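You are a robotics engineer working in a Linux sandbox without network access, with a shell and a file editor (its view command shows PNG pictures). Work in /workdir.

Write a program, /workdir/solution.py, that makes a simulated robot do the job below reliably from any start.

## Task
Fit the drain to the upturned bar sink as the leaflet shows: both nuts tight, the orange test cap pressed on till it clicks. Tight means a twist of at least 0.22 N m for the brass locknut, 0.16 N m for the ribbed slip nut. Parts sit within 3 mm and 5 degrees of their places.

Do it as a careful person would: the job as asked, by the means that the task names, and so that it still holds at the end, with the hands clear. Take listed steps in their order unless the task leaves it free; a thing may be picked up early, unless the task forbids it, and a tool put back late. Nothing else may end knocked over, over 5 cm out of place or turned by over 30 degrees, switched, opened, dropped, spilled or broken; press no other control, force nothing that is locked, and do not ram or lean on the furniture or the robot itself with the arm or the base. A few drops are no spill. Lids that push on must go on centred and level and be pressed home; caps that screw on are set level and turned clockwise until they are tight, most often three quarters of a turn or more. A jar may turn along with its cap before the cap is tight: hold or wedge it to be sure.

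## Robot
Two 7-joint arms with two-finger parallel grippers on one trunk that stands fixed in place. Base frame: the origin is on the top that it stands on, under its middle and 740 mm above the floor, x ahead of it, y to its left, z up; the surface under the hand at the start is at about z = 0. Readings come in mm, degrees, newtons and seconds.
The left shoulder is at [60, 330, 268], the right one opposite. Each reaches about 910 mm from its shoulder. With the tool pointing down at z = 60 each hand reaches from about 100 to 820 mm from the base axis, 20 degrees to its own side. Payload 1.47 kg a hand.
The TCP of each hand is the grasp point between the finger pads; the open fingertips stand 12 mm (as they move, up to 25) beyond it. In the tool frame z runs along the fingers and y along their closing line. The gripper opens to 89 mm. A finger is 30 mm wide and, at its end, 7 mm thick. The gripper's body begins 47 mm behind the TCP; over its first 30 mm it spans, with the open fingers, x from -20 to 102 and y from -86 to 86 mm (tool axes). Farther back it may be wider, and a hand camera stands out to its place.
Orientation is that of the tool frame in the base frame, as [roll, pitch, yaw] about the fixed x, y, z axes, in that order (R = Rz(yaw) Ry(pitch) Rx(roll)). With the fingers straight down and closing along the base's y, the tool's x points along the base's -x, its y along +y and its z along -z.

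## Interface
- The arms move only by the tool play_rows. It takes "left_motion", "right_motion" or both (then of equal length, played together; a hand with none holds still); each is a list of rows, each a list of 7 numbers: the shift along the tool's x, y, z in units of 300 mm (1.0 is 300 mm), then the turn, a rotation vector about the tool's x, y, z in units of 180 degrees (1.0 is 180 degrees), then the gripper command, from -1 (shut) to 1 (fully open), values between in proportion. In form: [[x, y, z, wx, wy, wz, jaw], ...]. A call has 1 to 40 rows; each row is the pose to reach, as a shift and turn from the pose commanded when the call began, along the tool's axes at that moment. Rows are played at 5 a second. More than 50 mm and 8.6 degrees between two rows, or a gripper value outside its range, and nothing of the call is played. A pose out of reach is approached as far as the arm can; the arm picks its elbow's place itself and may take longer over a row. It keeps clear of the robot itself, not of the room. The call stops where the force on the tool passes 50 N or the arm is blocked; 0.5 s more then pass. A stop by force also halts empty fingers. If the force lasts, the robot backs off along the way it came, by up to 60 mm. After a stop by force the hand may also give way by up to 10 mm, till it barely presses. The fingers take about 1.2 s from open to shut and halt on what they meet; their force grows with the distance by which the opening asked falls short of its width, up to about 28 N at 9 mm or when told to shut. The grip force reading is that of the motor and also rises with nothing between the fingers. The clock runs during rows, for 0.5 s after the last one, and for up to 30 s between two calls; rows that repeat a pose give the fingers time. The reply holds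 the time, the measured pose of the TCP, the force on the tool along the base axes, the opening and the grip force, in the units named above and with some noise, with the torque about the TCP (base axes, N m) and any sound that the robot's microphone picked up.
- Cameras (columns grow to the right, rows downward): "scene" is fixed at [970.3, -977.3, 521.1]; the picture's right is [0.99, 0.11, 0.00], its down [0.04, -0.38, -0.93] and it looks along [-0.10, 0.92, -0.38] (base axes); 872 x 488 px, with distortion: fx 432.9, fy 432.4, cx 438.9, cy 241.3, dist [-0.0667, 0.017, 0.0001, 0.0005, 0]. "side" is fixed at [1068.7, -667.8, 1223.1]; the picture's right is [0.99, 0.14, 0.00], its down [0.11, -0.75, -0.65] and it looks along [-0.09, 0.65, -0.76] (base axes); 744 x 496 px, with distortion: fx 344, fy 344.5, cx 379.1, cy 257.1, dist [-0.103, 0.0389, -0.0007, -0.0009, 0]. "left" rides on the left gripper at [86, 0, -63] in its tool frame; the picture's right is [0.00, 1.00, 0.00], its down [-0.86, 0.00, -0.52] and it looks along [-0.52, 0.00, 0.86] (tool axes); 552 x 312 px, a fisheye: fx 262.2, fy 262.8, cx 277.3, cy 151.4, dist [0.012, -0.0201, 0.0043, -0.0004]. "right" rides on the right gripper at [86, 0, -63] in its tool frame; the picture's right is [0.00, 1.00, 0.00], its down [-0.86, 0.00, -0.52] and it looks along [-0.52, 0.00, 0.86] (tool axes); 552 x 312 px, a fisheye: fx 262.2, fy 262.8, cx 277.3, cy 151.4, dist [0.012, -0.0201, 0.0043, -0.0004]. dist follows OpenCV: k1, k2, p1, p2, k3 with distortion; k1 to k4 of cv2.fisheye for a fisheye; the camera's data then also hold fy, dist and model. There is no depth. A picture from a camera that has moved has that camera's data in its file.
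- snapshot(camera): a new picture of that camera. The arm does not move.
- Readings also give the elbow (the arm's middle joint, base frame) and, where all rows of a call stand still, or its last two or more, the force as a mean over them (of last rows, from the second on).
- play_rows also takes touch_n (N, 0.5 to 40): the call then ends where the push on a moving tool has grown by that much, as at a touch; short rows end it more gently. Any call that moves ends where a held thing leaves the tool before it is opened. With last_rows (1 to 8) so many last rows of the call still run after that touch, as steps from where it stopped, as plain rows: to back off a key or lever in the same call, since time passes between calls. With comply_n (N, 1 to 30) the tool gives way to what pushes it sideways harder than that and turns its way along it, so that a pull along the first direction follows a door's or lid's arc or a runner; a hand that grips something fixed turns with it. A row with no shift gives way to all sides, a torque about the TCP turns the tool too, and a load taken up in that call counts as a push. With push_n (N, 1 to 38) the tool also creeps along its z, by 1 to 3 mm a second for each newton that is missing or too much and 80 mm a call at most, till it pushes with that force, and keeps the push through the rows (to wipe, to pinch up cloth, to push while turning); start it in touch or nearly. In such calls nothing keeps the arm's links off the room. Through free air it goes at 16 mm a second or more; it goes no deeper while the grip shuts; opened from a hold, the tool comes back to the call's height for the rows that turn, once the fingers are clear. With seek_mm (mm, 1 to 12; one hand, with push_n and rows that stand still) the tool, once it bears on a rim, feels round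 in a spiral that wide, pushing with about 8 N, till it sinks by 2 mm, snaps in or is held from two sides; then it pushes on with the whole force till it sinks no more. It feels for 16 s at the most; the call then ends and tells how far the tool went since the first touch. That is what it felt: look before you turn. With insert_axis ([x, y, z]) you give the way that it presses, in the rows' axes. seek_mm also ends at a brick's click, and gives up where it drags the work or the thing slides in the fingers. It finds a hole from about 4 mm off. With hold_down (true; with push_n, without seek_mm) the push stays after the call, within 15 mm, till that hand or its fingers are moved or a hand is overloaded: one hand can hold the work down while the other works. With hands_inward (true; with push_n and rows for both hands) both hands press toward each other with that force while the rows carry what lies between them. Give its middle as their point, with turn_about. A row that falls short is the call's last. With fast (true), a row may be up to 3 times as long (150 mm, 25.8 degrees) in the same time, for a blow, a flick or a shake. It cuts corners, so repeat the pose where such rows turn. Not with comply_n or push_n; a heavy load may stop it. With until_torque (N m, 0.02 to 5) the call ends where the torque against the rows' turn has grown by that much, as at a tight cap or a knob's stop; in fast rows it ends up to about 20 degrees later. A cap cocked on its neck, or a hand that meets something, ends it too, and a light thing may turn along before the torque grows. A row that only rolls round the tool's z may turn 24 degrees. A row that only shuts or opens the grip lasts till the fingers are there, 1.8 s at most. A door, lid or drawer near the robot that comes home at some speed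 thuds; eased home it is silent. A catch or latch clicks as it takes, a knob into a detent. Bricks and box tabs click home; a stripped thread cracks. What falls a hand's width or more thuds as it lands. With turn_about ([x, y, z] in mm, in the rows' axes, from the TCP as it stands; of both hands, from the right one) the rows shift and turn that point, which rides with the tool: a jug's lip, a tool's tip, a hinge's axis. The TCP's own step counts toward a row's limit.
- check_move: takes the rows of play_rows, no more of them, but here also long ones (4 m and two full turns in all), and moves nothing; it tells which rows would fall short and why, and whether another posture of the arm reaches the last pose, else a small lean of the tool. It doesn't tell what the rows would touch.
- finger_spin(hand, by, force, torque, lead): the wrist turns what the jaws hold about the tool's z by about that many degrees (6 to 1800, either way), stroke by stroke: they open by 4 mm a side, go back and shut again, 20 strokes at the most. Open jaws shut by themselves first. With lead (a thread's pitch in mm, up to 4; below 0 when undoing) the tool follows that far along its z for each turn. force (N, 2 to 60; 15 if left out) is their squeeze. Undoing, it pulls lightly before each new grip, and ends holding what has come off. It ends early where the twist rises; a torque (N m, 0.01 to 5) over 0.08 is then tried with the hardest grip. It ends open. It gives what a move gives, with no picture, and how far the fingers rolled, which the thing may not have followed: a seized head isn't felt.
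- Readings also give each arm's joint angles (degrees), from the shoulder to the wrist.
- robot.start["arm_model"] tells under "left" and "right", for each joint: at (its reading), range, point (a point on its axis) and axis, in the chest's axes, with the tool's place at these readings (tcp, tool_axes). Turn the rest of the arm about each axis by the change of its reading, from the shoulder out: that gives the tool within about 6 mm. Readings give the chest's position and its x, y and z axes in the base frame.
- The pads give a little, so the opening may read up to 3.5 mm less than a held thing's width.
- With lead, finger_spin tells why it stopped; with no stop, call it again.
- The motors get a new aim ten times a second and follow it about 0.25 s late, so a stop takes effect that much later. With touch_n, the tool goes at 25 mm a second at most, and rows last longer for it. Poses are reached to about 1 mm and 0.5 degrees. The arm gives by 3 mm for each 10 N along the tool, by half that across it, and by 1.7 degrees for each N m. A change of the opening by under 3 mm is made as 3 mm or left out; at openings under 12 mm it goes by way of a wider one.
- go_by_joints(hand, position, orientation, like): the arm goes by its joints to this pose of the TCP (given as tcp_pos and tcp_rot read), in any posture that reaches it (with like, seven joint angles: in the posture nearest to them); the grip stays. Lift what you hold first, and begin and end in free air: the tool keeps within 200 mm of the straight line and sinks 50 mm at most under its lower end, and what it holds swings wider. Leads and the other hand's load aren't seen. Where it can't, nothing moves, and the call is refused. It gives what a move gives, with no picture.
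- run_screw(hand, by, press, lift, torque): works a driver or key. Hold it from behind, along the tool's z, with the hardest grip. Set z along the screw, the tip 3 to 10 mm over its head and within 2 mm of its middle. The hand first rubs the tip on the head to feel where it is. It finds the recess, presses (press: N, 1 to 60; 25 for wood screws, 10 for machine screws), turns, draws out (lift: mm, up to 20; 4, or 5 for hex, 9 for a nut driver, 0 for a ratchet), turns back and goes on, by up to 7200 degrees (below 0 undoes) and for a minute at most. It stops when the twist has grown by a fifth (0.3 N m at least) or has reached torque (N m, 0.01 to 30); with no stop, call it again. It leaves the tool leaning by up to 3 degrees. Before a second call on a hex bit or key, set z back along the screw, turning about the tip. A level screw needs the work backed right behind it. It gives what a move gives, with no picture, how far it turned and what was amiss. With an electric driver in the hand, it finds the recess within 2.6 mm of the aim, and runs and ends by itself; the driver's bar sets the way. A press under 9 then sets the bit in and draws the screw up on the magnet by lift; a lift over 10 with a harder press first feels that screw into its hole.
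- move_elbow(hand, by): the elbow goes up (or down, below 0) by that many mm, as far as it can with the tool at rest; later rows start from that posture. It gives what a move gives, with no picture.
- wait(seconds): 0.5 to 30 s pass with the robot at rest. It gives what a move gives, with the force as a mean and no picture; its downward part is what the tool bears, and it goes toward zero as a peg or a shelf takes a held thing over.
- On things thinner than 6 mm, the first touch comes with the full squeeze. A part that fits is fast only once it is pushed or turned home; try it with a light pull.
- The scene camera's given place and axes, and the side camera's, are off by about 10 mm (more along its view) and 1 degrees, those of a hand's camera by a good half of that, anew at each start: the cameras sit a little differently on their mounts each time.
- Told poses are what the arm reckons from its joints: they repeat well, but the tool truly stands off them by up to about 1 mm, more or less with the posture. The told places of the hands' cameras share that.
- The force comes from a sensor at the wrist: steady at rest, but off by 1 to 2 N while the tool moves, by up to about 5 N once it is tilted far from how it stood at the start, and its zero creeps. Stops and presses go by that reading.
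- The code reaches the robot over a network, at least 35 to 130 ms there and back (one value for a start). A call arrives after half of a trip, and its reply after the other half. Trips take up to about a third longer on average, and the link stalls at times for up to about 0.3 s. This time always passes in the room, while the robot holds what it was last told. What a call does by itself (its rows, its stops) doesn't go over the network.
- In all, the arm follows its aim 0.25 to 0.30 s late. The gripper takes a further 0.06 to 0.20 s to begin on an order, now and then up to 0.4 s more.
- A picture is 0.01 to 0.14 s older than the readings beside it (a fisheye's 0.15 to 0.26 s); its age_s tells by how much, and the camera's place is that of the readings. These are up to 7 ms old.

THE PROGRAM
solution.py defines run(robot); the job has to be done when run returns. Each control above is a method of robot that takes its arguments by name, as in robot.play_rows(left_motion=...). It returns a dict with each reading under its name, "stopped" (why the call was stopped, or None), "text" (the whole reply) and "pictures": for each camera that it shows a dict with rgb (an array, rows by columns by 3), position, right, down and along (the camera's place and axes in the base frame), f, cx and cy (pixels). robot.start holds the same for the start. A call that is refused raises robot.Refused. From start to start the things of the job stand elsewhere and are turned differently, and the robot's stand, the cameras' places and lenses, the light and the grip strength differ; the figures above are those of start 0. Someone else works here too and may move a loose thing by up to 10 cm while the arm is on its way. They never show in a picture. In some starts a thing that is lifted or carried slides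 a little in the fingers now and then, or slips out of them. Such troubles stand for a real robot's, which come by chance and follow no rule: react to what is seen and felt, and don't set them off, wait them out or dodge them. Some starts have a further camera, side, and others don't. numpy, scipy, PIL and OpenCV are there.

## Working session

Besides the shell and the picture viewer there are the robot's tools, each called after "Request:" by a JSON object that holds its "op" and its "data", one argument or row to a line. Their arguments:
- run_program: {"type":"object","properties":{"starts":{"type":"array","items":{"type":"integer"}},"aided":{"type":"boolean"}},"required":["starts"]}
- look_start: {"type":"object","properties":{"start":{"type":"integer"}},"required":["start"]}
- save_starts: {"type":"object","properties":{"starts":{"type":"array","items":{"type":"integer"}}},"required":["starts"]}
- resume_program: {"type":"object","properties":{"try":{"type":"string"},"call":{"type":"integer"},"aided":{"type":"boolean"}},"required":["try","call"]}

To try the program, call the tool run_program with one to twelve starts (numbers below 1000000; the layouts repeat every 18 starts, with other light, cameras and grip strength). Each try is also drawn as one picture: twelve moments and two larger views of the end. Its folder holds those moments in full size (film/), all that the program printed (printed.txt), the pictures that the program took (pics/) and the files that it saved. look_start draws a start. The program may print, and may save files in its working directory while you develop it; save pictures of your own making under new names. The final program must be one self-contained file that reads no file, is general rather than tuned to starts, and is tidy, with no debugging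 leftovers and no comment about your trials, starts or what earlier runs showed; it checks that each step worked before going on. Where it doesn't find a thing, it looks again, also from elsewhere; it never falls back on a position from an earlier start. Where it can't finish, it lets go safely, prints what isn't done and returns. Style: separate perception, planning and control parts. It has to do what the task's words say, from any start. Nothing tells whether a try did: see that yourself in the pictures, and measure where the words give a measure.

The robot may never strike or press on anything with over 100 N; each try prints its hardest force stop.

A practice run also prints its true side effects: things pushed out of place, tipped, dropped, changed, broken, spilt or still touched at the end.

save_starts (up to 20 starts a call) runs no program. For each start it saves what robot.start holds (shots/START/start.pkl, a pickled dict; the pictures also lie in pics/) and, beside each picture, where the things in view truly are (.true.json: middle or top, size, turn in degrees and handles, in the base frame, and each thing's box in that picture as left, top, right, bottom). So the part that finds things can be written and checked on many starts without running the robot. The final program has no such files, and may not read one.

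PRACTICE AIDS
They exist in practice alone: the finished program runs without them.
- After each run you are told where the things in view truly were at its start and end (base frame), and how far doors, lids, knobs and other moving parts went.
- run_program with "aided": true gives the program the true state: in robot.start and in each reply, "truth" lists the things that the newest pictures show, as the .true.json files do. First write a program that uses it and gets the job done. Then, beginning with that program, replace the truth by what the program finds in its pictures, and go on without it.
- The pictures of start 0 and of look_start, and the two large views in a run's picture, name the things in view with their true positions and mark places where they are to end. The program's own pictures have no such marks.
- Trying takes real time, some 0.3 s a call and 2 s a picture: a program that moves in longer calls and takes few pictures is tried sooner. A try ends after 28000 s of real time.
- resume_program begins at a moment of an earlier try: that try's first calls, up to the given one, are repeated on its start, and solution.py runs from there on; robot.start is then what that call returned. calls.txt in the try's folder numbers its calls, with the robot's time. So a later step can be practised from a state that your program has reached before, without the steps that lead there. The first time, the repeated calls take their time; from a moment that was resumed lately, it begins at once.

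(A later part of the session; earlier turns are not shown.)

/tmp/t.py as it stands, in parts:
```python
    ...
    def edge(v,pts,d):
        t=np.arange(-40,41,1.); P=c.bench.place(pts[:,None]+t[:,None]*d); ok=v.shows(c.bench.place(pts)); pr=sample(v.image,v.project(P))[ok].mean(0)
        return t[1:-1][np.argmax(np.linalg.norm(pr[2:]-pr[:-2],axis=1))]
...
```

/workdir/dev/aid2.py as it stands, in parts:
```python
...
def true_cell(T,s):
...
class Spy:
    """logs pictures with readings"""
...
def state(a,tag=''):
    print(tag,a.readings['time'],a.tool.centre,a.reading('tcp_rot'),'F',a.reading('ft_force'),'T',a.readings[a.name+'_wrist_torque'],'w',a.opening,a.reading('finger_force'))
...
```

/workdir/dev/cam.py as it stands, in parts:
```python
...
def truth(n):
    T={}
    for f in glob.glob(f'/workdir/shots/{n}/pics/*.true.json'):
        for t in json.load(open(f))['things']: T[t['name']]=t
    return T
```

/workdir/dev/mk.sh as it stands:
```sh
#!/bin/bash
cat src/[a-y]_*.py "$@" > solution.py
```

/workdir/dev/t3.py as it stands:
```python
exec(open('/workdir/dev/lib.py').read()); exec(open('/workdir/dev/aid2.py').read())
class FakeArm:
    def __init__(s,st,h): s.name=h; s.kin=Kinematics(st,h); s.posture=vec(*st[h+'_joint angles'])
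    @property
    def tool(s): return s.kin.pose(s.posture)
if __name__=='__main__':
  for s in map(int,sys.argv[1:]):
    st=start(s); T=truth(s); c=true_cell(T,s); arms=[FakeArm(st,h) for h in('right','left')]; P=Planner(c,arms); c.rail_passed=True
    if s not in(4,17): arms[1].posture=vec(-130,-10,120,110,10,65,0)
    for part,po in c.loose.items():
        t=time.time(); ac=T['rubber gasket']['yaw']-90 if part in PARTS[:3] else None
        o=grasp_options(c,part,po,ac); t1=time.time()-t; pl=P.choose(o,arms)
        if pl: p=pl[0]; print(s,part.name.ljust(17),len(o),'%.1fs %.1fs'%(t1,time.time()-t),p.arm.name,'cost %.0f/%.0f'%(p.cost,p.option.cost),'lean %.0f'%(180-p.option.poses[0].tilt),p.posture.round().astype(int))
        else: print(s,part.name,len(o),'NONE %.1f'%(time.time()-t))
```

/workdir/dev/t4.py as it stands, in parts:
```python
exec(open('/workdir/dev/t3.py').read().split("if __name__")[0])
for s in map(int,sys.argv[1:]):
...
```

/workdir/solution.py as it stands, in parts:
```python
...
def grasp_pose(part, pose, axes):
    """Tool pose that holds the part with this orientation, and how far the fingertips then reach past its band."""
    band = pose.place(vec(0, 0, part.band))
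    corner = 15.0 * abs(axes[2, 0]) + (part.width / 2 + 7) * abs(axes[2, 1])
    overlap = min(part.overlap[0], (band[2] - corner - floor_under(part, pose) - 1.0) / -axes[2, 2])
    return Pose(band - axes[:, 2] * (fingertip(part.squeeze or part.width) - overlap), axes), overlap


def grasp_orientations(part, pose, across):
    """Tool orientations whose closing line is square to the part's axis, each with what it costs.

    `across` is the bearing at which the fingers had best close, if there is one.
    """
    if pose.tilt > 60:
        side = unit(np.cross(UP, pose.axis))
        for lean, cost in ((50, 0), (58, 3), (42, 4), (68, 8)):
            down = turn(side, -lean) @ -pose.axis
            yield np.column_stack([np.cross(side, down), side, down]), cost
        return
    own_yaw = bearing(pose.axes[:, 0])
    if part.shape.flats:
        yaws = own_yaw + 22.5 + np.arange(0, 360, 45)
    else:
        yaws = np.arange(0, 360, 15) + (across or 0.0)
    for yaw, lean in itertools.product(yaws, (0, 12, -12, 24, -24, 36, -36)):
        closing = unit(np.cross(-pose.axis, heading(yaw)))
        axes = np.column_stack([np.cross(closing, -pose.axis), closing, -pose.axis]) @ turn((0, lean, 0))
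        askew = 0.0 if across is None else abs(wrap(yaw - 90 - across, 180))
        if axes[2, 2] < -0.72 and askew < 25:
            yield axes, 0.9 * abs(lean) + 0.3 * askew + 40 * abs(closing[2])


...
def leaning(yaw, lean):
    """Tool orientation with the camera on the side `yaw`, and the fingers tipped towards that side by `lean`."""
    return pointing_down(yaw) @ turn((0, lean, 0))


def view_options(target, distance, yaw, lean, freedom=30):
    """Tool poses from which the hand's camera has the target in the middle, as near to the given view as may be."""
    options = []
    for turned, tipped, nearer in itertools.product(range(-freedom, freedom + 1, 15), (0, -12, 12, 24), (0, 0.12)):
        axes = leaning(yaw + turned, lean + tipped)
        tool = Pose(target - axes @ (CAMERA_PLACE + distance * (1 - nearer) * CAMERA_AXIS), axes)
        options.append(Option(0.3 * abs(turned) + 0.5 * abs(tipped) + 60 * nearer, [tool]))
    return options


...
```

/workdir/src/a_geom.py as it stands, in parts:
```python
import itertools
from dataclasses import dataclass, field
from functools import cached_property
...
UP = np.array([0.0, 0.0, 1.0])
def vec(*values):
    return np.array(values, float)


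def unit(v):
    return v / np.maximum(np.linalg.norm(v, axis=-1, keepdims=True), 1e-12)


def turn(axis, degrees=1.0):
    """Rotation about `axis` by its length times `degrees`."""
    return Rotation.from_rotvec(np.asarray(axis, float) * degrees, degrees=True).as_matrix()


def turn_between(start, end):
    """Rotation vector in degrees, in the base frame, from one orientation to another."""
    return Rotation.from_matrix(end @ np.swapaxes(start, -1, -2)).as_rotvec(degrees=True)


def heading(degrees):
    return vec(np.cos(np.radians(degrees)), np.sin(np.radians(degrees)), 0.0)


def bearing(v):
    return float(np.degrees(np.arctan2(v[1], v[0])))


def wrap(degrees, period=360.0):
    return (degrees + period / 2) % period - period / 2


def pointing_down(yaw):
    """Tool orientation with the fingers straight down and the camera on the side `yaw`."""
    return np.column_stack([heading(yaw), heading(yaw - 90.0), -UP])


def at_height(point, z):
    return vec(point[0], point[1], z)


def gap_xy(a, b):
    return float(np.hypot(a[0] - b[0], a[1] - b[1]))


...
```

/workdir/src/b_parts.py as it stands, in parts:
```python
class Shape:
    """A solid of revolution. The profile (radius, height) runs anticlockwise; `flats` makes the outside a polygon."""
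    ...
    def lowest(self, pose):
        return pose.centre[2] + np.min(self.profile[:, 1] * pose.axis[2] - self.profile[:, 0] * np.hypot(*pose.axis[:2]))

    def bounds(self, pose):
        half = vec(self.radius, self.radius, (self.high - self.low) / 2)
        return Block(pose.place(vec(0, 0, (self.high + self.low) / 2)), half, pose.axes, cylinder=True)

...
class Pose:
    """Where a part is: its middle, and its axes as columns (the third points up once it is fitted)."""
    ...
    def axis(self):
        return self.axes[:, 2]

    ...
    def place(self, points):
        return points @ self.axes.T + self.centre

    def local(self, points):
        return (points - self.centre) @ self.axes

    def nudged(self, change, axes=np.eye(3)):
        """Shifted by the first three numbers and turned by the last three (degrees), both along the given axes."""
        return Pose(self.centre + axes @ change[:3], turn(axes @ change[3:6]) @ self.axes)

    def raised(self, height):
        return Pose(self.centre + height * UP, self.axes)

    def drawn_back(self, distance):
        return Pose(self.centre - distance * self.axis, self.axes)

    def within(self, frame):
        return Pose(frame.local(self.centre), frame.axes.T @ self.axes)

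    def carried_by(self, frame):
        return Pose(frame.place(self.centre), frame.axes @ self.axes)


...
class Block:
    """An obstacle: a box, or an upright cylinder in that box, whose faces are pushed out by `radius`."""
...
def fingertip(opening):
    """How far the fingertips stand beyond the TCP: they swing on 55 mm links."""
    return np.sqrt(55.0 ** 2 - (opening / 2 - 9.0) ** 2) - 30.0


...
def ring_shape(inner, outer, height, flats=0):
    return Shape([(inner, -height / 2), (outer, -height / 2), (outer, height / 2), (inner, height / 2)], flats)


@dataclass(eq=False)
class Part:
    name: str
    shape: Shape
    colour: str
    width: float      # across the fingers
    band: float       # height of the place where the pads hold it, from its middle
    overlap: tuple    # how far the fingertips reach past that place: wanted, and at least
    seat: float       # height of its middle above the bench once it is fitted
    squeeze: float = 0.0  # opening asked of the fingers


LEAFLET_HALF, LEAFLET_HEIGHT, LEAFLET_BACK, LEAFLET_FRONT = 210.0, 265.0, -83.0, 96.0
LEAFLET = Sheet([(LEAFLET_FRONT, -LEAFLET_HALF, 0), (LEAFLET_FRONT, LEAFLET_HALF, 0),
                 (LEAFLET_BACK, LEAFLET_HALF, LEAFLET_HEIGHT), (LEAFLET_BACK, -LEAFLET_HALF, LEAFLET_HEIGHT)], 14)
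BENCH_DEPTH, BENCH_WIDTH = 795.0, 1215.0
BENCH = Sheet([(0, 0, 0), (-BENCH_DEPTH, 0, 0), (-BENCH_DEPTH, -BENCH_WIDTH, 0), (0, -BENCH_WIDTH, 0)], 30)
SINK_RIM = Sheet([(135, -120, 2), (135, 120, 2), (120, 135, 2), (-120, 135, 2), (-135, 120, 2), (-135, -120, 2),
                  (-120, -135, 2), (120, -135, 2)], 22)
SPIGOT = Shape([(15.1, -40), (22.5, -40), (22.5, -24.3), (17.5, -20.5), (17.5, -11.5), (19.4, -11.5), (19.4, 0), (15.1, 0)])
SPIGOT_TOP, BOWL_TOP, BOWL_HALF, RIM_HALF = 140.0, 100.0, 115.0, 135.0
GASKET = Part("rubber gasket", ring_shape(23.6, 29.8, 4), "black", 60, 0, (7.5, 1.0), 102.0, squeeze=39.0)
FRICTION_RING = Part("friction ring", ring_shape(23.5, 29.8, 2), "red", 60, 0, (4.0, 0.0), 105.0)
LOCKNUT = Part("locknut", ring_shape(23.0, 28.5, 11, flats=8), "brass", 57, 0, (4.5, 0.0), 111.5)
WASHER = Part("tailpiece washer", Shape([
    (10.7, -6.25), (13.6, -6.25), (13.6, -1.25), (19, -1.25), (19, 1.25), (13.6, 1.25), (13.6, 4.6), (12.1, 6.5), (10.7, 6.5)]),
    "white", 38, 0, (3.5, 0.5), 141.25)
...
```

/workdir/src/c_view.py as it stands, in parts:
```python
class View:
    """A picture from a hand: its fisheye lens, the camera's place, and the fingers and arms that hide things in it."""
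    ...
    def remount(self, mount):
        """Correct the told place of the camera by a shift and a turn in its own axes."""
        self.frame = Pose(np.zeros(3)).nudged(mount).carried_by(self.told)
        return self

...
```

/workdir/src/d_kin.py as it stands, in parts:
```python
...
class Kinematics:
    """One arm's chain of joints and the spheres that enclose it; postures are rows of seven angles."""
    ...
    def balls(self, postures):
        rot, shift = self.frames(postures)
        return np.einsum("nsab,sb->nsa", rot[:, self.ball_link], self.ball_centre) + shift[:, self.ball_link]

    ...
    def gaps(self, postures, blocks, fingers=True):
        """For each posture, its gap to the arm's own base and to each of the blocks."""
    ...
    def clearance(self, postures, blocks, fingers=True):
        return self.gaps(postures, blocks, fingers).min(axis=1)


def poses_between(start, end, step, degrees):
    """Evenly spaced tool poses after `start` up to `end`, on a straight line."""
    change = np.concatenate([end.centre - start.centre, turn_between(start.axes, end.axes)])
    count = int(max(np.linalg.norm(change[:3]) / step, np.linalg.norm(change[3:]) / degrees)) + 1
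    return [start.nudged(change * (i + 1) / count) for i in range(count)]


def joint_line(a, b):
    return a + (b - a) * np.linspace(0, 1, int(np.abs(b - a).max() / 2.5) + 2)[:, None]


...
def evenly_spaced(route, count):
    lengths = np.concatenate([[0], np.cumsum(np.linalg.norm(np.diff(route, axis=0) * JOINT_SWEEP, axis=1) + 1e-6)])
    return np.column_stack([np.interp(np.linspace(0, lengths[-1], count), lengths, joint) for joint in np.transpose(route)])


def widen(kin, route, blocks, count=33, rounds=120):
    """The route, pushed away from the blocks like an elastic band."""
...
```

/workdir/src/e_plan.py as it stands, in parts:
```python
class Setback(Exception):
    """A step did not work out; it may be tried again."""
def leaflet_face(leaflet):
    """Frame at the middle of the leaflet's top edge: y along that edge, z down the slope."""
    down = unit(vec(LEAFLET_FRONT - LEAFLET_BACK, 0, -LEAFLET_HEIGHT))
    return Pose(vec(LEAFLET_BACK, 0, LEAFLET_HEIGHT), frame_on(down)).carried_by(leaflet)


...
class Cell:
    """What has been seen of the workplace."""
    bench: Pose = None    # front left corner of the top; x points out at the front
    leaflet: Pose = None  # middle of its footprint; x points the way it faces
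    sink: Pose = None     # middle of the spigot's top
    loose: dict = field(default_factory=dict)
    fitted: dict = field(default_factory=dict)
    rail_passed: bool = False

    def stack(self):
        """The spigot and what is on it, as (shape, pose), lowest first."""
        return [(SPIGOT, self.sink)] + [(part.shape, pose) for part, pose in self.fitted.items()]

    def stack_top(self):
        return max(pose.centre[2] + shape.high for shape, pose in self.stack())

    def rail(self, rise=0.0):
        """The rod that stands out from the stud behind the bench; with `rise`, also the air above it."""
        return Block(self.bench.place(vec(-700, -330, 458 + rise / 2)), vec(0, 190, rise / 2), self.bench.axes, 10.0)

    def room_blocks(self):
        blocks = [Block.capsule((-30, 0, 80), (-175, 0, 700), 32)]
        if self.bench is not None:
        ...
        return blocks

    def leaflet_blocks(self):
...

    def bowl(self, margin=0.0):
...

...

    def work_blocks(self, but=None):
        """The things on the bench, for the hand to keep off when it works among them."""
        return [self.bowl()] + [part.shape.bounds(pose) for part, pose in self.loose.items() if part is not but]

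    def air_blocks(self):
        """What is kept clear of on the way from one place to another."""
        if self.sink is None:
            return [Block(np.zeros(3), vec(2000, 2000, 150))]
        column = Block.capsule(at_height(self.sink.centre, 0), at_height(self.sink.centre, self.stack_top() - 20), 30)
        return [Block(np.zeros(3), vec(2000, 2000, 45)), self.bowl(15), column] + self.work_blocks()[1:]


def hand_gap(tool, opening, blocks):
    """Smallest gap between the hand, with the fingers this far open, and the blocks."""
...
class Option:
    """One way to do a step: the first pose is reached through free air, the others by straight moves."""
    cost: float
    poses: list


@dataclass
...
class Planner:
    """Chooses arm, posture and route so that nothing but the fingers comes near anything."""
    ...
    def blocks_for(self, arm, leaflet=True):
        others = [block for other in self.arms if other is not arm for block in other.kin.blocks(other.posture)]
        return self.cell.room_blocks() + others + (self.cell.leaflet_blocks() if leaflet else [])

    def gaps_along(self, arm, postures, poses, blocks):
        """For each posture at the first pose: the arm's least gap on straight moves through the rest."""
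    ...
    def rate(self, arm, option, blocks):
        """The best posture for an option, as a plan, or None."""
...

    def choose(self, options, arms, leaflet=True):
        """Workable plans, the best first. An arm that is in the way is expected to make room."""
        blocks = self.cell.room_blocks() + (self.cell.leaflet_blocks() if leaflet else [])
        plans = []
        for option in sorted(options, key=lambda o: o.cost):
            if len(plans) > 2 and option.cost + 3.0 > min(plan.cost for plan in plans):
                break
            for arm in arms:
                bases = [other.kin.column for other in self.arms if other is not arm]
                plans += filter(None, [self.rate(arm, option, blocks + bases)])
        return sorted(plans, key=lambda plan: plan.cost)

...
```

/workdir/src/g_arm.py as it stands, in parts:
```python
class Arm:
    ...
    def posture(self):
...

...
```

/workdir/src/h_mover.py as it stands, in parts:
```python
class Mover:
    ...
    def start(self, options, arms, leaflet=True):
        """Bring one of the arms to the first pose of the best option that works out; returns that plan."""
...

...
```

View /workdir/pics/m.png

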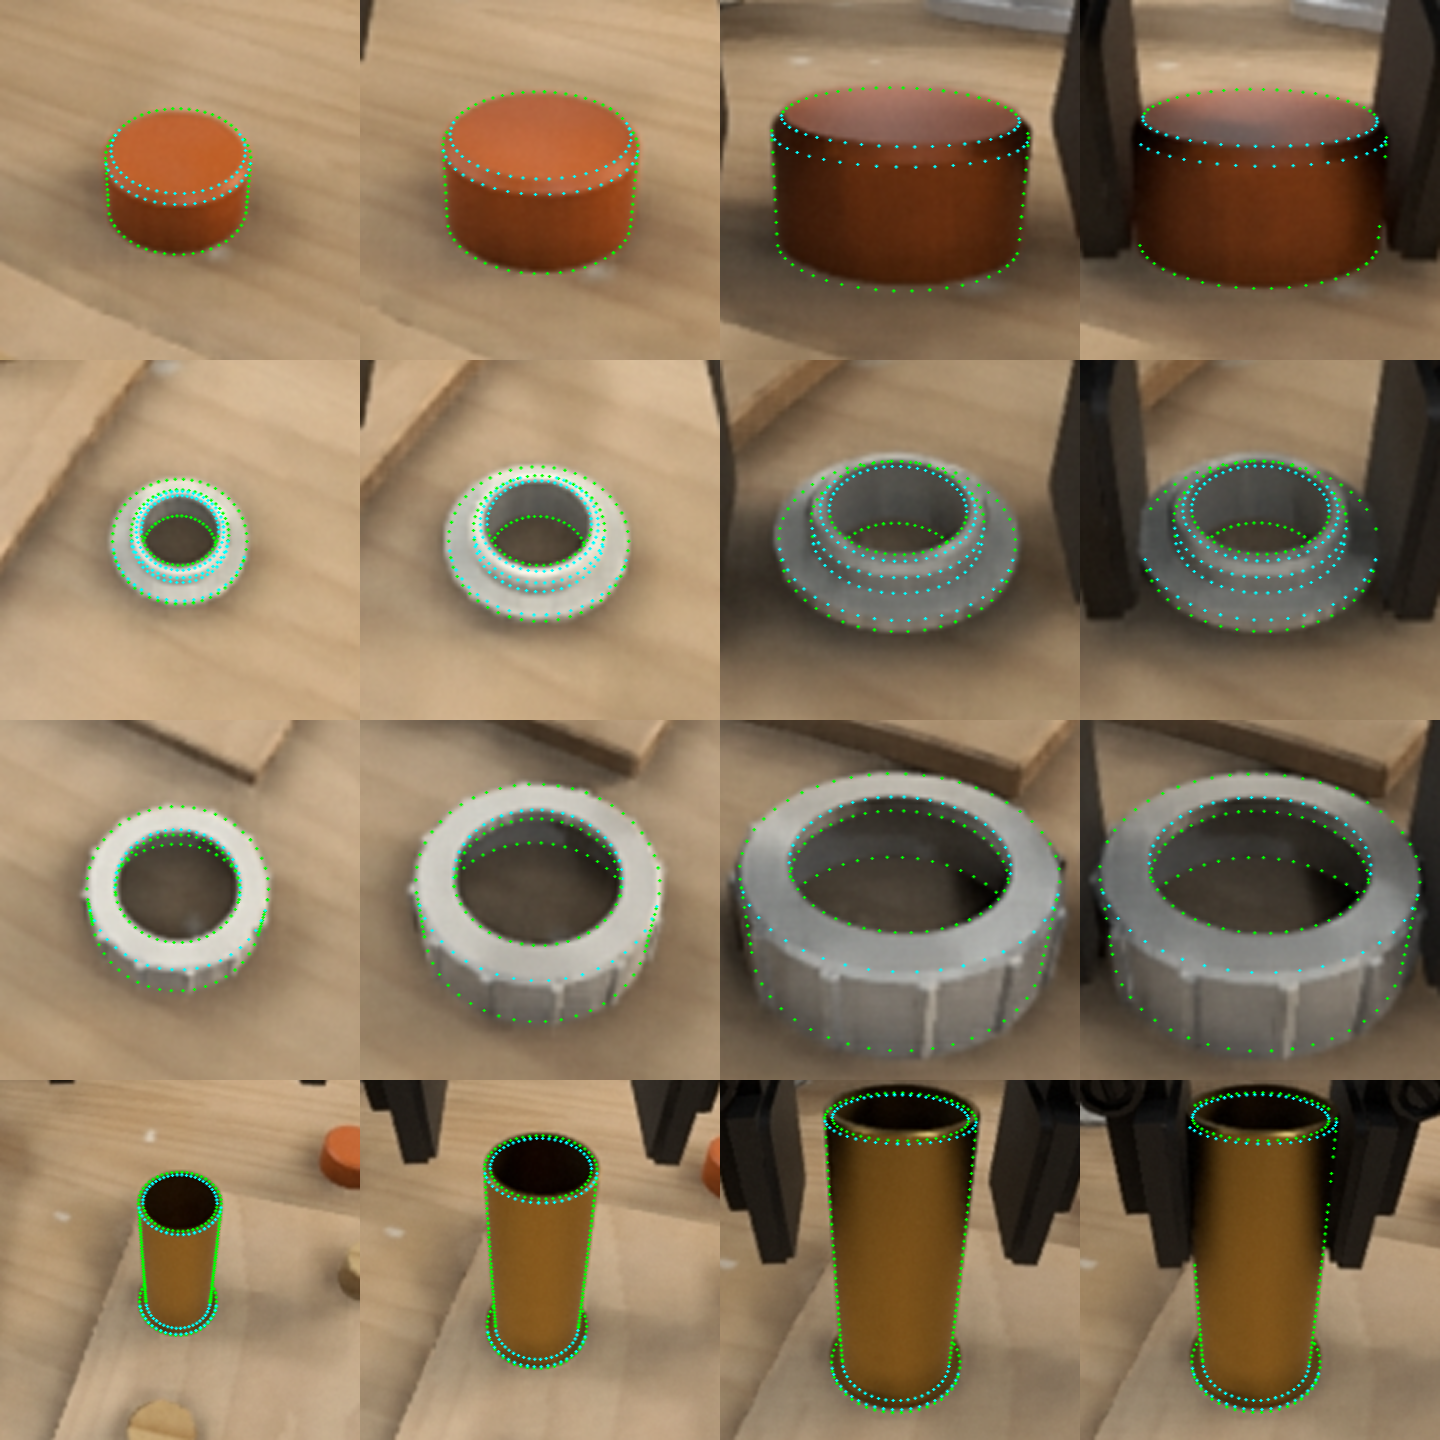

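```bash
cd /workdir; python - <<'E'
p='src/b_parts.py'; s=open(p).read()
a=s.index('@dataclass(eq=False)\nclass Part'); b=s.index('LEAFLET_HALF, LEAFLET_HEIGHT')
s=s[:a]+'''@dataclass(eq=False)
class Part:
    name: str
    shape: Shape
    colour: str
    width: float          # across the fingers
    overlap: tuple        # how far the fingertips reach past the band: wanted, and at least
    release: tuple        # heights of its middle between which it may be let go on the spigot
    rest: float           # height of its middle once it has been let go there
    seat: float           # height of its middle once it is fitted
    band: float = 0.0     # where the pads hold it, above its middle
    squeeze: float = 0.0  # opening asked of the fingers


@dataclass
class Thread:
    """How a nut is screwed down."""
    twist: float    # N m that it is tightened to; well over what the job asks, since the reading is noisy
    lean: float     # of the tool, to keep the palm off what stands above the nut
    overlap: float  # how far the fingertips reach past the nut's middle
    strokes: tuple  # degrees that one stroke may turn, the best first
    pace: float     # degrees a row
    pitch: float = 2.15


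'''+s[b:]
a=s.index('GASKET = Part(')
s=s[:a]+'''GASKET = Part("rubber gasket", ring_shape(23.6, 29.8, 4), "black", 60, (7.5, 3.0), (139, 153), 102, 102, squeeze=39)
FRICTION_RING = Part("friction ring", ring_shape(23.5, 29.8, 2), "red", 60, (4.0, 0.0), (107, 122), 105, 105)
LOCKNUT = Part("locknut", ring_shape(23.0, 28.5, 11, flats=8), "brass", 57, (4.5, 0.0), (117, 124), 120.5, 111.5)
WASHER = Part("tailpiece washer", Shape([
    (10.7, -6.25), (13.6, -6.25), (13.6, -1.25), (19, -1.25), (19, 1.25), (13.6, 1.25), (13.6, 4.6), (12.1, 6.5), (10.7, 6.5)]),
    "white", 38, (3.5, 0.5), (139, 144), 141.25, 141.25)
TAILPIECE = Part("tailpiece", Shape([(14.2, -37.5), (19, -37.5), (19, -36.2), (15.8, -36.2), (15.8, 37.5), (14.2, 37.5)]),
                 "brass", 32, (14.0, 4.0), (177.5, 182.5), 180, 180, band=20)
SLIP_NUT = Part("slip nut", Shape([(21.8, -8.5), (24.6, -8.5), (24.6, 8.5), (17, 8.5), (17, 5.6), (21.8, 5.6)]),
                "white", 51, (5.5, -1.0), (150, 200), 149, 140)
CAP = Part("test cap", Shape([(16.5, -10), (19.8, -10), (19.8, 8), (18.3, 10.3), (0, 10.3), (0, 7.5), (16.5, 7.5)]),
           "orange", 39, (6.0, -2.0), (210, 217), 213, 212)
PARTS = [GASKET, FRICTION_RING, LOCKNUT, WASHER, TAILPIECE, SLIP_NUT, CAP]
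THREADS = {LOCKNUT: Thread(0.42, 0, 3.0, (270, 180, 90), 18), SLIP_NUT: Thread(0.34, -38, 8.0, (120, 90, 60), 6)}
RINGS, RAIL_TOP, BOARD_TOP = PARTS[:3], 21.0, 9.0
'''
open(p,'w').write(s)

p='src/e_plan.py'; s=open(p).read()
s=s.replace('''    def work_blocks(self, but=None):
        """The things on the bench, for the hand to keep off when it works among them."""
        return [self.bowl()] + [part.shape.bounds(pose) for part, pose in self.loose.items() if part is not but]
''','''    def solid_blocks(self, leaflet=True):
        """What the arms keep off at all times. The hand works close to bench and bowl, so these are drawn small."""
        work = [] if self.sink is None else [Block(vec(0, 0, -20), vec(2000, 2000, 10)), self.bowl(-10)]
        return self.room_blocks() + work + (self.leaflet_blocks() if leaflet else [])

    def part_blocks(self, but=None):
        return [part.shape.bounds(pose) for part, pose in self.loose.items() if part is not but]

    def move_sink(self, pose):
        self.fitted = {part: at.within(self.sink).carried_by(pose) for part, at in self.fitted.items()}
        self.sink = pose
''')
s=s.replace("column] + self.work_blocks()[1:]","column] + self.part_blocks()")
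s=s.replace("return self.cell.room_blocks() + others + (self.cell.leaflet_blocks() if leaflet else [])","return self.cell.solid_blocks(leaflet) + others")
s=s.replace("        blocks = self.cell.room_blocks() + (self.cell.leaflet_blocks() if leaflet else [])\n        plans = []","        blocks, plans = self.cell.solid_blocks(leaflet), []")
open(p,'w').write(s)
E
cat > src/f_grasp.py <<'E'


PRE_OPEN = 15.0
STANDOFFS = (115.0, 50.0)
LEVELS = (0.0, BOARD_TOP, RAIL_TOP, BOWL_TOP)
PALM = 47.0
STROKE_RESERVE = 30.0
CAMERA_PLACE, CAMERA_AXIS = vec(86, 0, -63), unit(vec(-0.52, 0, 0.86))


def leaning(yaw, lean):
    """Tool orientation with the camera on the side `yaw`, and the fingers tipped towards that side by `lean`."""
    return pointing_down(yaw) @ turn((0, lean, 0))


def view_options(target, distance, yaw, lean, freedom=30):
    """Tool poses from which the hand's camera has the target in the middle, as near to the given view as may be."""
    options = []
    for turned, tipped, nearer in itertools.product(range(-freedom, freedom + 1, 15), (0, -12, 12, 24), (0, 0.12)):
        axes = leaning(yaw + turned, lean + tipped)
        tool = Pose(target - axes @ (CAMERA_PLACE + distance * (1 - nearer) * CAMERA_AXIS), axes)
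        options.append(Option(0.3 * abs(turned) + 0.5 * abs(tipped) + 60 * nearer, [tool]))
    return options


def floor_under(part, pose):
    """Height that the fingertips may go down to beside a part; beside the rings' rails that is their board."""
    level = min(LEVELS, key=lambda height: abs(height - part.shape.lowest(pose)))
    return BOARD_TOP if level == RAIL_TOP else level


def grasp_pose(part, pose, axes):
    """Tool pose that holds the part with this orientation, and how far the fingertips then reach past its band."""
    band = pose.place(vec(0, 0, part.band))
    corner = 15.0 * abs(axes[2, 0]) + (part.width / 2 + 7) * abs(axes[2, 1])
    overlap = min(part.overlap[0], (band[2] - corner - floor_under(part, pose) - 1.5) / -axes[2, 2])
    return Pose(band - axes[:, 2] * (fingertip(part.squeeze or part.width) - overlap), axes), overlap


def grasp_orientations(part, pose, across):
    """Tool orientations whose closing line is square to the part's axis, each with what it costs.

    `across` is the bearing at which the fingers had best close, if there is one.
    """
    if pose.tilt > 60:
        side = unit(np.cross(UP, pose.axis))
        for (lean, cost), flip in itertools.product(((50, 0), (58, 2), (42, 4), (68, 6), (79, 9), (90, 12)), (1, -1)):
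            down = turn(side, -lean) @ -pose.axis
            yield np.column_stack([np.cross(flip * side, down), flip * side, down]), cost
        return
    if part.shape.flats:
        yaws = bearing(pose.axes[:, 0]) + 22.5 + np.arange(0, 360, 45)
    else:
        yaws = np.arange(0, 360, 15) + (across or 0.0)
    for yaw, lean in itertools.product(yaws, (0, 12, -12, 24, -24, 36, -36)):
        closing = unit(np.cross(-pose.axis, heading(yaw)))
        axes = np.column_stack([np.cross(closing, -pose.axis), closing, -pose.axis]) @ turn((0, lean, 0))
        askew = 0.0 if across is None else abs(wrap(yaw - 90 - across, 180))
        if axes[2, 2] < -0.72 and askew < 28:
            yield axes, 0.9 * abs(lean) + 0.6 * askew + 40 * abs(closing[2])


def grasp_options(cell, part, across=None, failed=()):
    """Ways to take a loose part; those like the tool poses that have failed cost more."""
    pose, blocks, options = cell.loose[part], [cell.bowl(), *cell.part_blocks(but=part)], []
    for axes, cost in grasp_orientations(part, pose, across):
        tool, overlap = grasp_pose(part, pose, axes)
        poses = [tool.drawn_back(distance) for distance in STANDOFFS] + [tool]
        gap = min(hand_gap(at, part.width + PRE_OPEN, blocks) for at in (poses[1], tool.drawn_back(25), tool))
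        repeats = sum((axes[:, 1] @ other.axes[:, 1]) ** 4 for other in failed if gap_xy(other.centre, tool.centre) < 25)
        if overlap >= part.overlap[1] and gap > 2:
            options.append(Option(cost + max(15 - gap, 0) + 40 * repeats, poses))
    return options


def tool_holding(held, centre, yaw):
    """Tool pose that puts a part, held at `held` in the tool frame, upright at `centre`; the fingers close along yaw - 90."""
    side = unit(vec(0, 1, 0) - held.axis * held.axis[1])
    axes = turn(UP, yaw) @ np.array([np.cross(held.axis, side), -side, held.axis])
    return Pose(centre - axes @ held.centre, axes)


def lowering(cell, part, held, target, yaw):
    """Tool poses that bring a held part down on the stack: high enough to see, just over the top, and at the lowest."""
    top = cell.stack_top()
    over, near, down = (tool_holding(held, at_height(target, z), yaw) for z in (top - part.shape.low + 60, top - part.shape.low + 8, part.release[0]))
    palm = down.centre[2] + (PALM - 5) * -down.axis[2] - 20 * abs(down.axes[2, 0])
    return [over, near, down.raised(max(top - palm, 0.0) if part is SLIP_NUT else 0.0)]


def place_options(cell, part, held):
    options = [Option(0.0, lowering(cell, part, held, cell.sink.centre, yaw)) for yaw in range(0, 360, 30)]
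    return [option for option in options if hand_gap(option.poses[-1], part.width, [cell.bowl()]) > 0]


def wrench_pose(part, nut, yaw):
    """Tool pose whose fingers hold a nut on the spigot."""
    thread = THREADS[part]
    axes = leaning(yaw, thread.lean)
    return Pose(nut - axes[:, 2] * (fingertip(part.width) - thread.overlap), axes)


def wrench_options(part, pose):
    """Ways to reach a nut and to turn it through a stroke. Their poses: far, near, holding, and along the stroke."""
    yaws = bearing(pose.axes[:, 0]) + 22.5 + np.arange(0, 360, 45) if part.shape.flats else np.arange(0, 360, 20)
    options = []
    for (rank, stroke), yaw in itertools.product(enumerate(THREADS[part].strokes), yaws):
        arc = [wrench_pose(part, pose.centre, yaw - angle) for angle in np.arange(0, stroke + STROKE_RESERVE + 1, 30)]
        options.append(Option(12.0 * rank, [arc[0].drawn_back(100).raised(50), arc[0].drawn_back(55), *arc], stroke))
    return options


def press_options(top):
    """Shut fingertips straight down on a point: high above it, just above it, and pressing."""
    return [Option(0.0, [Pose(top + UP * (fingertip(0) + rise), pointing_down(yaw)) for rise in (70, 6, -15)]) for yaw in range(0, 360, 30)]


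def pinch_options(leaflet, shift):
    """Ways to pinch the leaflet's top edge and to slide it along that edge."""
    face, options = leaflet_face(leaflet), []
    for along, side, swing in itertools.product((-40, -100, -160), (90, -90), (0, 20, -20, 40, -40)):
        axes = face.axes @ turn(UP, side) @ turn((0, swing, 0))
        tool = Pose(face.place(vec(0, along, 18)) - fingertip(0) * axes[:, 2], axes)
        options.append(Option(0.15 * abs(swing), [tool.drawn_back(90), tool, Pose(tool.centre + shift, axes)]))
    return options


def is_hooked(cell, kin, posture):
    """Whether the arm reaches forward over the rod behind the bench, with its elbow on the far side."""
    rod = cell.rail(300.0)
    elbow = kin.balls(posture[None])[0, kin.ball_link == 2][-1]
    return kin.clearance(posture[None], [rod])[0] < 0 and (elbow - rod.centre) @ rod.axes[:, 0] < 0


def unhooking(posture):
    """Postures that lead the left arm's elbow round the rod's free end, leaning back while the shoulder swings."""
    return np.array([posture, (min(posture[0], 0), -58, 0, 120, 0, 70, 0.8 * posture[6]), (-72, -70, 0, 103, 0, 64, 0.4 * posture[6]),
                     (-105, -67, 15, 102, 0, 62, 0.2 * posture[6]), (-110, -40, 70, 105, 10, 62, 0), (-125, -22, 120, 105, 15, 60, 0)])


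def leaflet_shift(cell, kin, route):
    """The least slide of the leaflet along its edge that takes it out of the route's way."""
    postures = evenly_spaced(route, 80)
    for distance in range(0, 200, 10):
        shift = -distance * cell.leaflet.axes[:, 1]
        moved = replace(cell, leaflet=Pose(cell.leaflet.centre + shift, cell.leaflet.axes))
        if kin.gaps(postures, moved.leaflet_blocks())[:, :-1].min() > 12:
            return shift
    raise Setback("the leaflet cannot be moved out of the left arm's way")
E
python - <<'E'
p='/workdir/src/a_geom.py'; s=open(p).read()
s=s.replace("import dataclass, field","import dataclass, field, replace"); open(p,'w').write(s)
p='/workdir/src/e_plan.py'; s=open(p).read()
s=s.replace('''    cost: float
    poses: list
''','''    cost: float
    poses: list
    stroke: float = 0.0
'''); open(p,'w').write(s)
E
cat > /tmp/a.py <<'E'
exec(open('/workdir/dev/t3.py').read().split("if __name__")[0])
for s in range(18):
    st=start(s); T=truth(s); c=true_cell(T,s); L=FakeArm(st,'left'); R=FakeArm(st,'right'); k=L.kin
    rod=c.rail(300); el=k.balls(L.posture[None])[0,k.ball_link==2][-1]
    print(s,is_hooked(c,k,L.posture),'wall %.0f rod %.0f'%(k.clearance(L.posture[None],[rod])[0],k.clearance(L.posture[None],[c.rail()])[0]),c.bench.local(el).round(),L.posture.round(),end=' ')
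    if is_hooked(c,k,L.posture):
        sh=leaflet_shift(c,k,unhooking(L.posture)); m=replace(c,leaflet=Pose(c.leaflet.centre+sh,c.leaflet.axes))
        P=Planner(c,[R,L]); pl=P.choose(pinch_options(c.leaflet,sh),[R],False)
        col=np.linspace(at_height(R.kin.shoulder,0),R.kin.shoulder,20)
        print('shift %.0f'%np.linalg.norm(sh),'col %.0f'%(min(b.distance(col).min() for b in m.leaflet_blocks())-55),'front corner',m.leaflet.place(vec(96,-210,0))[:2].round(),[(round(p.cost),p.posture[:3].round()) for p in pl[:1]],end='')
    print()
h=Pose(vec(1,0,20),turn((0,20,0))@np.diag([1.,-1,-1])); t=tool_holding(h,vec(0,0,0),30); print(h.carried_by(t),bearing(t.axes[:,0]),bearing(t.axes[:,1]),np.linalg.det(t.axes))
E
python /tmp/a.py | sed 's/array//g; s/\. / /g'
```

```text
0 True wall -44 rod 35 [-778 -212  516.] [  19  -47   11  141    8   86 -154.] shift 10 col 31 front corner [ 295 -256.] [(5, ([ 68., -64.,  33.]))]
1 True wall -43 rod 32 [-775 -211  518.] [  20  -46   10  136    7   90 -154.] shift 100 col 23 front corner [ 275 -262.] [(12, ([ 74., -70.,  32.]))]
2 True wall -53 rod 11 [-754 -252  524.] [  21  -40   -2  122   -1   98 -160.] shift 70 col 34 front corner [ 293 -252.] [(8, ([ 65., -68.,  34.]))]
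3 True wall -46 rod 11 [-756 -217  529.] [  17  -40    3  131    2   89 -161.] shift 20 col 28 front corner [ 295 -243.] [(4, ([ 72., -64.,  32.]))]
4 True wall -5 rod 62 [-808 -536  505.] [  71  -38  -28  116  -17   98 -134.] Traceback (most recent call last):
  File "/tmp/a.py", line 7, in <module>
    sh=leaflet_shift(c,k,unhooking(L.posture)); m=replace(c,leaflet=Pose(c.leaflet.centre+sh,c.leaflet.axes))
  File "/workdir/src/f_grasp.py", line 149, in leaflet_shift
    raise Setback("the leaflet cannot be moved out of the left arm's way")
Setback: the leaflet cannot be moved out of the left arm's way
```

```bash
cd /workdir; python - <<'E'
p='/workdir/src/f_grasp.py'; s=open(p).read()
s=s.replace('''    """Whether the arm reaches forward over the rod behind the bench, with its elbow on the far side."""
    rod = cell.rail(300.0)
    elbow = kin.balls(posture[None])[0, kin.ball_link == 2][-1]
    return kin.clearance(posture[None], [rod])[0] < 0 and (elbow - rod.centre) @ rod.axes[:, 0] < 0
''','''    """Whether the arm reaches forward over the rod behind the bench, with its elbow behind it and well short of its free end."""
    rod = cell.rail(300.0)
    elbow = (kin.balls(posture[None])[0, kin.ball_link == 2][-1] - rod.centre) @ rod.axes
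    return kin.clearance(posture[None], [rod])[0] < 0 and elbow[0] < 0 and elbow[1] > 70 - rod.half[1]
'''); open(p,'w').write(s)
E
python /tmp/a.py | sed 's/array//g; s/\. / /g'
```

```text
0 True wall -44 rod 35 [-778 -212  516.] [  19  -47   11  141    8   86 -154.] shift 10 col 31 front corner [ 295 -256.] [(5, ([ 68., -64.,  33.]))]
1 True wall -43 rod 32 [-775 -211  518.] [  20  -46   10  136    7   90 -154.] shift 100 col 23 front corner [ 275 -262.] [(12, ([ 74., -70.,  32.]))]
2 True wall -53 rod 11 [-754 -252  524.] [  21  -40   -2  122   -1   98 -160.] shift 70 col 34 front corner [ 293 -252.] [(8, ([ 65., -68.,  34.]))]
3 True wall -46 rod 11 [-756 -217  529.] [  17  -40    3  131    2   89 -161.] shift 20 col 28 front corner [ 295 -243.] [(4, ([ 72., -64.,  32.]))]
4 False wall -5 rod 62 [-808 -536  505.] [  71  -38  -28  116  -17   98 -134.] 
5 True wall -47 rod 19 [-781 -248  529.] [  4 -40   4 152   3  76   0.] shift 70 col 29 front corner [ 283 -256.] [(7, ([ 65., -66.,  35.]))]
6 True wall -46 rod 39 [-784 -206  510.] [  20  -48   10  142    7   87 -154.] shift 30 col 26 front corner [ 287 -254.] [(5, ([ 66., -61.,  35.]))]
7 False wall -45 rod 7 [-690 -463  539.] [-88 -42  25 134  16  85 110.] 
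8 True wall -50 rod 11 [-757 -213  527.] [  17  -40    1  122    0   98 -162.] shift 30 col 45 front corner [ 311 -250.] [(4, ([ 60., -62.,  35.]))]
9 True wall -49 rod 11 [-795 -412  519.] [-40 -50  32 120  25 104 168.] shift 0 col 34 front corner [ 282 -257.] [(5, ([ 67., -62.,  34.]))]
10 True wall -51 rod 11 [-748 -220  534.] [  20  -40   10  125    7   94 -151.] shift 20 col 20 front corner [ 254 -265.] [(4, ([ 69., -57.,  37.]))]
11 True wall -51 rod 12 [-755 -202  523.] [  21  -41   -1  128   -1   93 -160.] shift 40 col 32 front corner [ 267 -261.] [(7, ([ 87., -58.,  25.]))]
12 True wall -53 rod 11 [-759 -278  532.] [  13  -39    4  124    3   95 -163.] shift 90 col 22 front corner [ 283 -256.] [(13, ([ 65., -65.,  36.]))]
13 True wall -52 rod 10 [-758 -280  534.] [  12  -38    4  121    3   98 -164.] shift 110 col 30 front corner [ 279 -256.] [(9, ([ 70., -68.,  33.]))]
14 True wall -49 rod 26 [-763 -233  509.] [  28  -47    4  139    3   88 -149.] shift 80 col 23 front corner [ 256 -262.] [(10, ([ 80., -69.,  32.]))]
15 True wall -46 rod 33 [-776 -204  514.] [  21  -47    8  133    6   93 -153.] shift 30 col 32 front corner [ 302 -241.] [(6, ([ 70., -64.,  33.]))]
16 True wall -46 rod 10 [-745 -215  506.] [  32  -44   -9  140   -6   84 -154.] shift 30 col 46 front corner [ 321 -238.] [(4, ([ 65., -66.,  32.]))]
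17 False wall 10 rod 88 [-812 -586  530.] [  54  -32  -19  124  -10   86 -142.] 
Pose(centre=([0., 0., 0.]), axes=([[ 0.9, -0.5, -0 ],
       [ 0.5,  0.9,  0 ],
       [-0 ,  0 ,  1 ]])) 29.999999999999996 -60.00000000000001 0.9999999999999999
```

```bash
cd /workdir; cat > src/g_arm.py <<'E'


class Arm:
    """Control of one arm. It keeps the last readings and the pose that was last commanded."""

    def __init__(self, robot, readings, name):
        self.robot, self.readings, self.name = robot, readings, name
        self.kin = Kinematics(readings, name)
        self.aim, self.asked_opening = self.tool, self.opening
        self.mount = None
        self.snaps = 0

    def reading(self, key):
        return np.array(self.readings[f"{self.name}_{key}"], float)

    @property
    def tool(self):
        return Pose(self.reading("tcp_pos"), Rotation.from_euler("xyz", self.reading("tcp_rot"), degrees=True).as_matrix())

    @property
    def posture(self):
        return self.reading("joint angles")

    @property
    def opening(self):
        return float(self.reading("width"))

    @property
    def force(self):
        return self.reading("ft_force")

    def twist_about(self, point):
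        """Torque (N m) with which the tool is held back when it turns clockwise about an upright line through the point."""
        return (self.reading("wrist_torque") + np.cross(self.tool.centre - point, self.force) / 1000)[2]

    def call(self, control, **arguments):
        try:
            reply = getattr(self.robot, control)(**arguments)
        except self.robot.Refused as refusal:
            raise Setback(f"{control} was refused: {refusal}") from refusal
        self.readings.update(reply)
        self.snaps += any(line.startswith("heard") and ("snap" in line or "click" in line) for line in reply["text"].splitlines())
        return reply

    def play(self, poses, **options):
        """Lead the tool through the poses, one a row. Returns why it stopped early, or None."""
        jaw = float(np.clip(self.asked_opening / 44.4 - 1, -1, 1))
        for first in range(0, len(poses), 40):
            steps = [pose.within(self.aim) for pose in poses[first:first + 40]]
            rows = [[*map(float, step.centre / 300), *map(float, turn_between(np.eye(3), step.axes) / 180), jaw] for step in steps]
            reply = self.call("play_rows", **{f"{self.name}_motion": rows}, **options)
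            stopped = reply["stopped"] or ("out of reach" if "out of reach" in reply["text"] else None)
            self.aim = self.tool if stopped else poses[first:first + 40][-1]
            if stopped:
                return stopped
        return None

    def move(self, goal, step=25.0):
        stopped = self.play(poses_between(self.aim, goal, step, 8.0))
        if stopped:
            raise Setback(f"the {self.name} arm was stopped: {stopped}")

    def feel(self, goal, step=1.5, force=3.5):
        """Move slowly towards the goal until something is touched; whether that happened."""
        return self.play(poses_between(self.aim, goal, step, 8.0), touch_n=force) is not None

    def settle(self, goal):
        """Move there, and work off what the arm falls short by."""
        self.move(goal)
        for _ in range(3):
            miss = np.concatenate([goal.centre - self.tool.centre, turn_between(self.tool.axes, goal.axes)])
            if np.linalg.norm(miss[:3]) < 0.35:
                break
            self.move(self.aim.nudged(0.8 * miss))

    def shift(self, offset, step=25.0):
        self.move(Pose(self.aim.centre + offset, self.aim.axes), step)

    def grip(self, opening):
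        if opening != self.asked_opening:
            self.asked_opening = opening
            self.play([self.aim])

    def go_by_joints(self, posture):
        goal = self.kin.pose(posture)
        angles = Rotation.from_matrix(goal.axes).as_euler("xyz", degrees=True)
        stopped = self.call("go_by_joints", hand=self.name, position=goal.centre.tolist(), orientation=angles.tolist(),
                            like=posture.tolist())["stopped"]
        self.aim = self.tool if stopped else goal
        if stopped:
            raise Setback(f"the {self.name} arm was stopped: {stopped}")

    def rest(self, seconds=0.5):
        self.call("wait", seconds=seconds)

    def look(self, screens):
        """A picture from the hand's camera, once the arm is at rest."""
        self.rest()
        view = View(self.robot.snapshot(camera=self.name)["pictures"][self.name], self.tool, self.opening, screens)
        return view if self.mount is None else view.remount(self.mount)
E
cat > src/h_mover.py <<'E'


class Mover:
    """Carries out plans: whole-arm journeys, and short straight moves that are checked beforehand."""

    def __init__(self, cell, right, left):
        self.cell, self.right, self.left, self.arms = cell, right, left, [right, left]
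        self.planner = Planner(cell, self.arms)

    def other(self, arm):
        return self.left if arm is self.right else self.right

    def look(self, arm):
        other = self.other(arm)
        return arm.look(other.kin.blocks(other.posture, 0.0))

    def start(self, options, arms, leaflet=True, accept=None):
        """Bring one of the arms to the first pose of the best option that works out; returns that plan."""
        for plan in self.planner.choose(options, arms, leaflet, accept)[:4]:
            self.make_room(plan)
            if self.travel(plan.arm, plan.posture) and self.is_clear(plan.arm, plan.option.poses, leaflet):
                return plan
        raise Setback("no safe way there was found")

    def is_clear(self, arm, poses, leaflet=True):
        blocks, posture = self.planner.blocks_for(arm, leaflet), arm.posture[None]
        now = arm.kin.clearance(posture, blocks, fingers=False)[0]
        return self.planner.gaps_along(arm, posture, [arm.tool, *poses], blocks)[0] > min(6.0, now - 2.0)

    def travel(self, arm, posture):
        """Go by joints along a planned route; it is planned anew where the arm strays from it."""
        for _ in range(3):
            route = self.planner.route(arm, posture)
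            if route is None:
                return False
            if all(self.follow_leg(arm, waypoint) for waypoint in route):
                return True
        return False

    @staticmethod
    def follow_leg(arm, waypoint):
        start = arm.posture
        count = int(np.abs(waypoint - start)[:6].max() / 40) + 1
        for posture in np.linspace(start, waypoint, count + 1)[1:]:
            arm.go_by_joints(posture)
            if np.abs(arm.posture - posture).max() > 12:
                return False
        return True

    def make_room(self, plan):
        """Send the other arm away if it is near where this plan leads. The left one stays put until it is unhooked."""
        other = self.other(plan.arm)
        if other is self.left and not self.cell.unhooked:
            return
        blocks = other.kin.blocks(other.posture)
        near = min(np.linalg.norm(pose.centre - other.tool.centre) for pose in plan.option.poses) < 250
        way = plan.arm.kin.clearance(joint_line(plan.arm.posture, plan.posture), blocks).min()
        if near or way < 35 or self.planner.gaps_along(plan.arm, plan.posture[None], plan.option.poses, blocks)[0] < 35:
            self.park(other, plan.arm.kin.blocks(plan.posture))

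    def park(self, arm, keep_off=()):
        """Put an arm away to its own side."""
        side = np.sign(arm.kin.shoulder[1])
        blocks = self.cell.solid_blocks() + list(keep_off)
        plans = []
        for angle, reach in itertools.product((30, 10, 50, -10, -25), (480, 560)):
            tool = Pose(at_height(arm.kin.shoulder + reach * heading(side * angle), 300), pointing_down(side * angle))
            plans += filter(None, [self.planner.rate(arm, Option(0.2 * abs(angle - 30), [tool]), blocks)])
        return any(self.travel(arm, plan.posture) for plan in sorted(plans, key=lambda plan: plan.cost)[:3])

    def withdraw(self, arm):
        """Take the hand out from among the things into free air."""
        blocks = self.cell.air_blocks()
        for _ in range(8):
            goals = [arm.aim.raised(30), arm.aim.drawn_back(30)]
            if arm.kin.clearance(arm.posture[None], blocks)[0] > 12:
                break
            for goal in [goal for goal in goals if self.is_clear(arm, [goal])][:1]:
                arm.move(goal)

    def unhook(self):
        """Bring the left elbow round the rod. Its shoulder would sweep the leaflet, so the right hand holds that aside."""
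        cell, left = self.cell, self.left
        if is_hooked(cell, left.kin, left.posture):
            route, home = unhooking(left.posture), cell.leaflet
            shift = leaflet_shift(cell, left.kin, route)
            if shift.any():
                self.pinch_leaflet(shift)
                self.slide_leaflet(shift)
            try:
                for posture in widen(left.kin, route, self.planner.blocks_for(left) + cell.air_blocks())[2::2]:
                    left.go_by_joints(posture)
            finally:
                if shift.any():
                    self.slide_leaflet(home.centre - cell.leaflet.centre)
                    self.right.grip(PINCH_OPENING)
                    self.right.move(self.right.aim.drawn_back(90))
        cell.unhooked = True
        cell.rail_passed = left.kin.clearance(left.posture[None], [cell.rail(300.0)])[0] > 20

    def pinch_leaflet(self, shift):
        right = self.right
        poses = self.start(pinch_options(self.cell.leaflet, shift), [right], leaflet=False).option.poses
        right.grip(PINCH_OPENING)
        if right.feel(poses[1], step=5.0, force=5.0):
            right.move(poses[0])
            raise Setback("the fingers did not get round the leaflet's edge")
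        right.grip(0.0)

    def slide_leaflet(self, shift):
        self.right.shift(shift, step=8.0)
        self.cell.leaflet = Pose(self.cell.leaflet.centre + shift, self.cell.leaflet.axes)
E
python - <<'E'
p='/workdir/src/e_plan.py'; s=open(p).read()
s=s.replace("    rail_passed: bool = False\n","    unhooked: bool = False\n    rail_passed: bool = False\n")
s=s.replace("def choose(self, options, arms, leaflet=True):","def choose(self, options, arms, leaflet=True, accept=None):")
s=s.replace("                plans += filter(None, [self.rate(arm, option, blocks + bases)])","""                plan = self.rate(arm, option, blocks + bases)
                if plan and (accept is None or accept(plan)):
                    plans.append(plan)""")
open(p,'w').write(s)
p='/workdir/src/f_grasp.py'; s=open(p).read()
s=s.replace("PRE_OPEN = 15.0\n","PRE_OPEN, PINCH_OPENING = 15.0, 40.0\n"); open(p,'w').write(s)
E
cat > dev/x9.py <<'E'

def run(robot):
    spy=Spy(robot); readings=dict(robot.start); s=0
    cell=true_cell(spy.T,0); right,left=Arm(spy,readings,'right'),Arm(spy,readings,'left'); m=Mover(cell,right,left)
    o=Mover.slide_leaflet
    def sl(self,sh):
        state(right,'before'); m.look(right); o(self,sh); state(right,'after'); spy.snapshot(camera='side'); print(spy.T['leaflet'])
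    Mover.slide_leaflet=sl
    print(spy.T['leaflet'])
    m.unhook(); state(left); print(left.posture,cell.rail_passed); m.look(right); print(m.park(right),right.posture)
E
dev/mk.sh dev/aid2.py dev/x9.py
```

```text
(no output)
```

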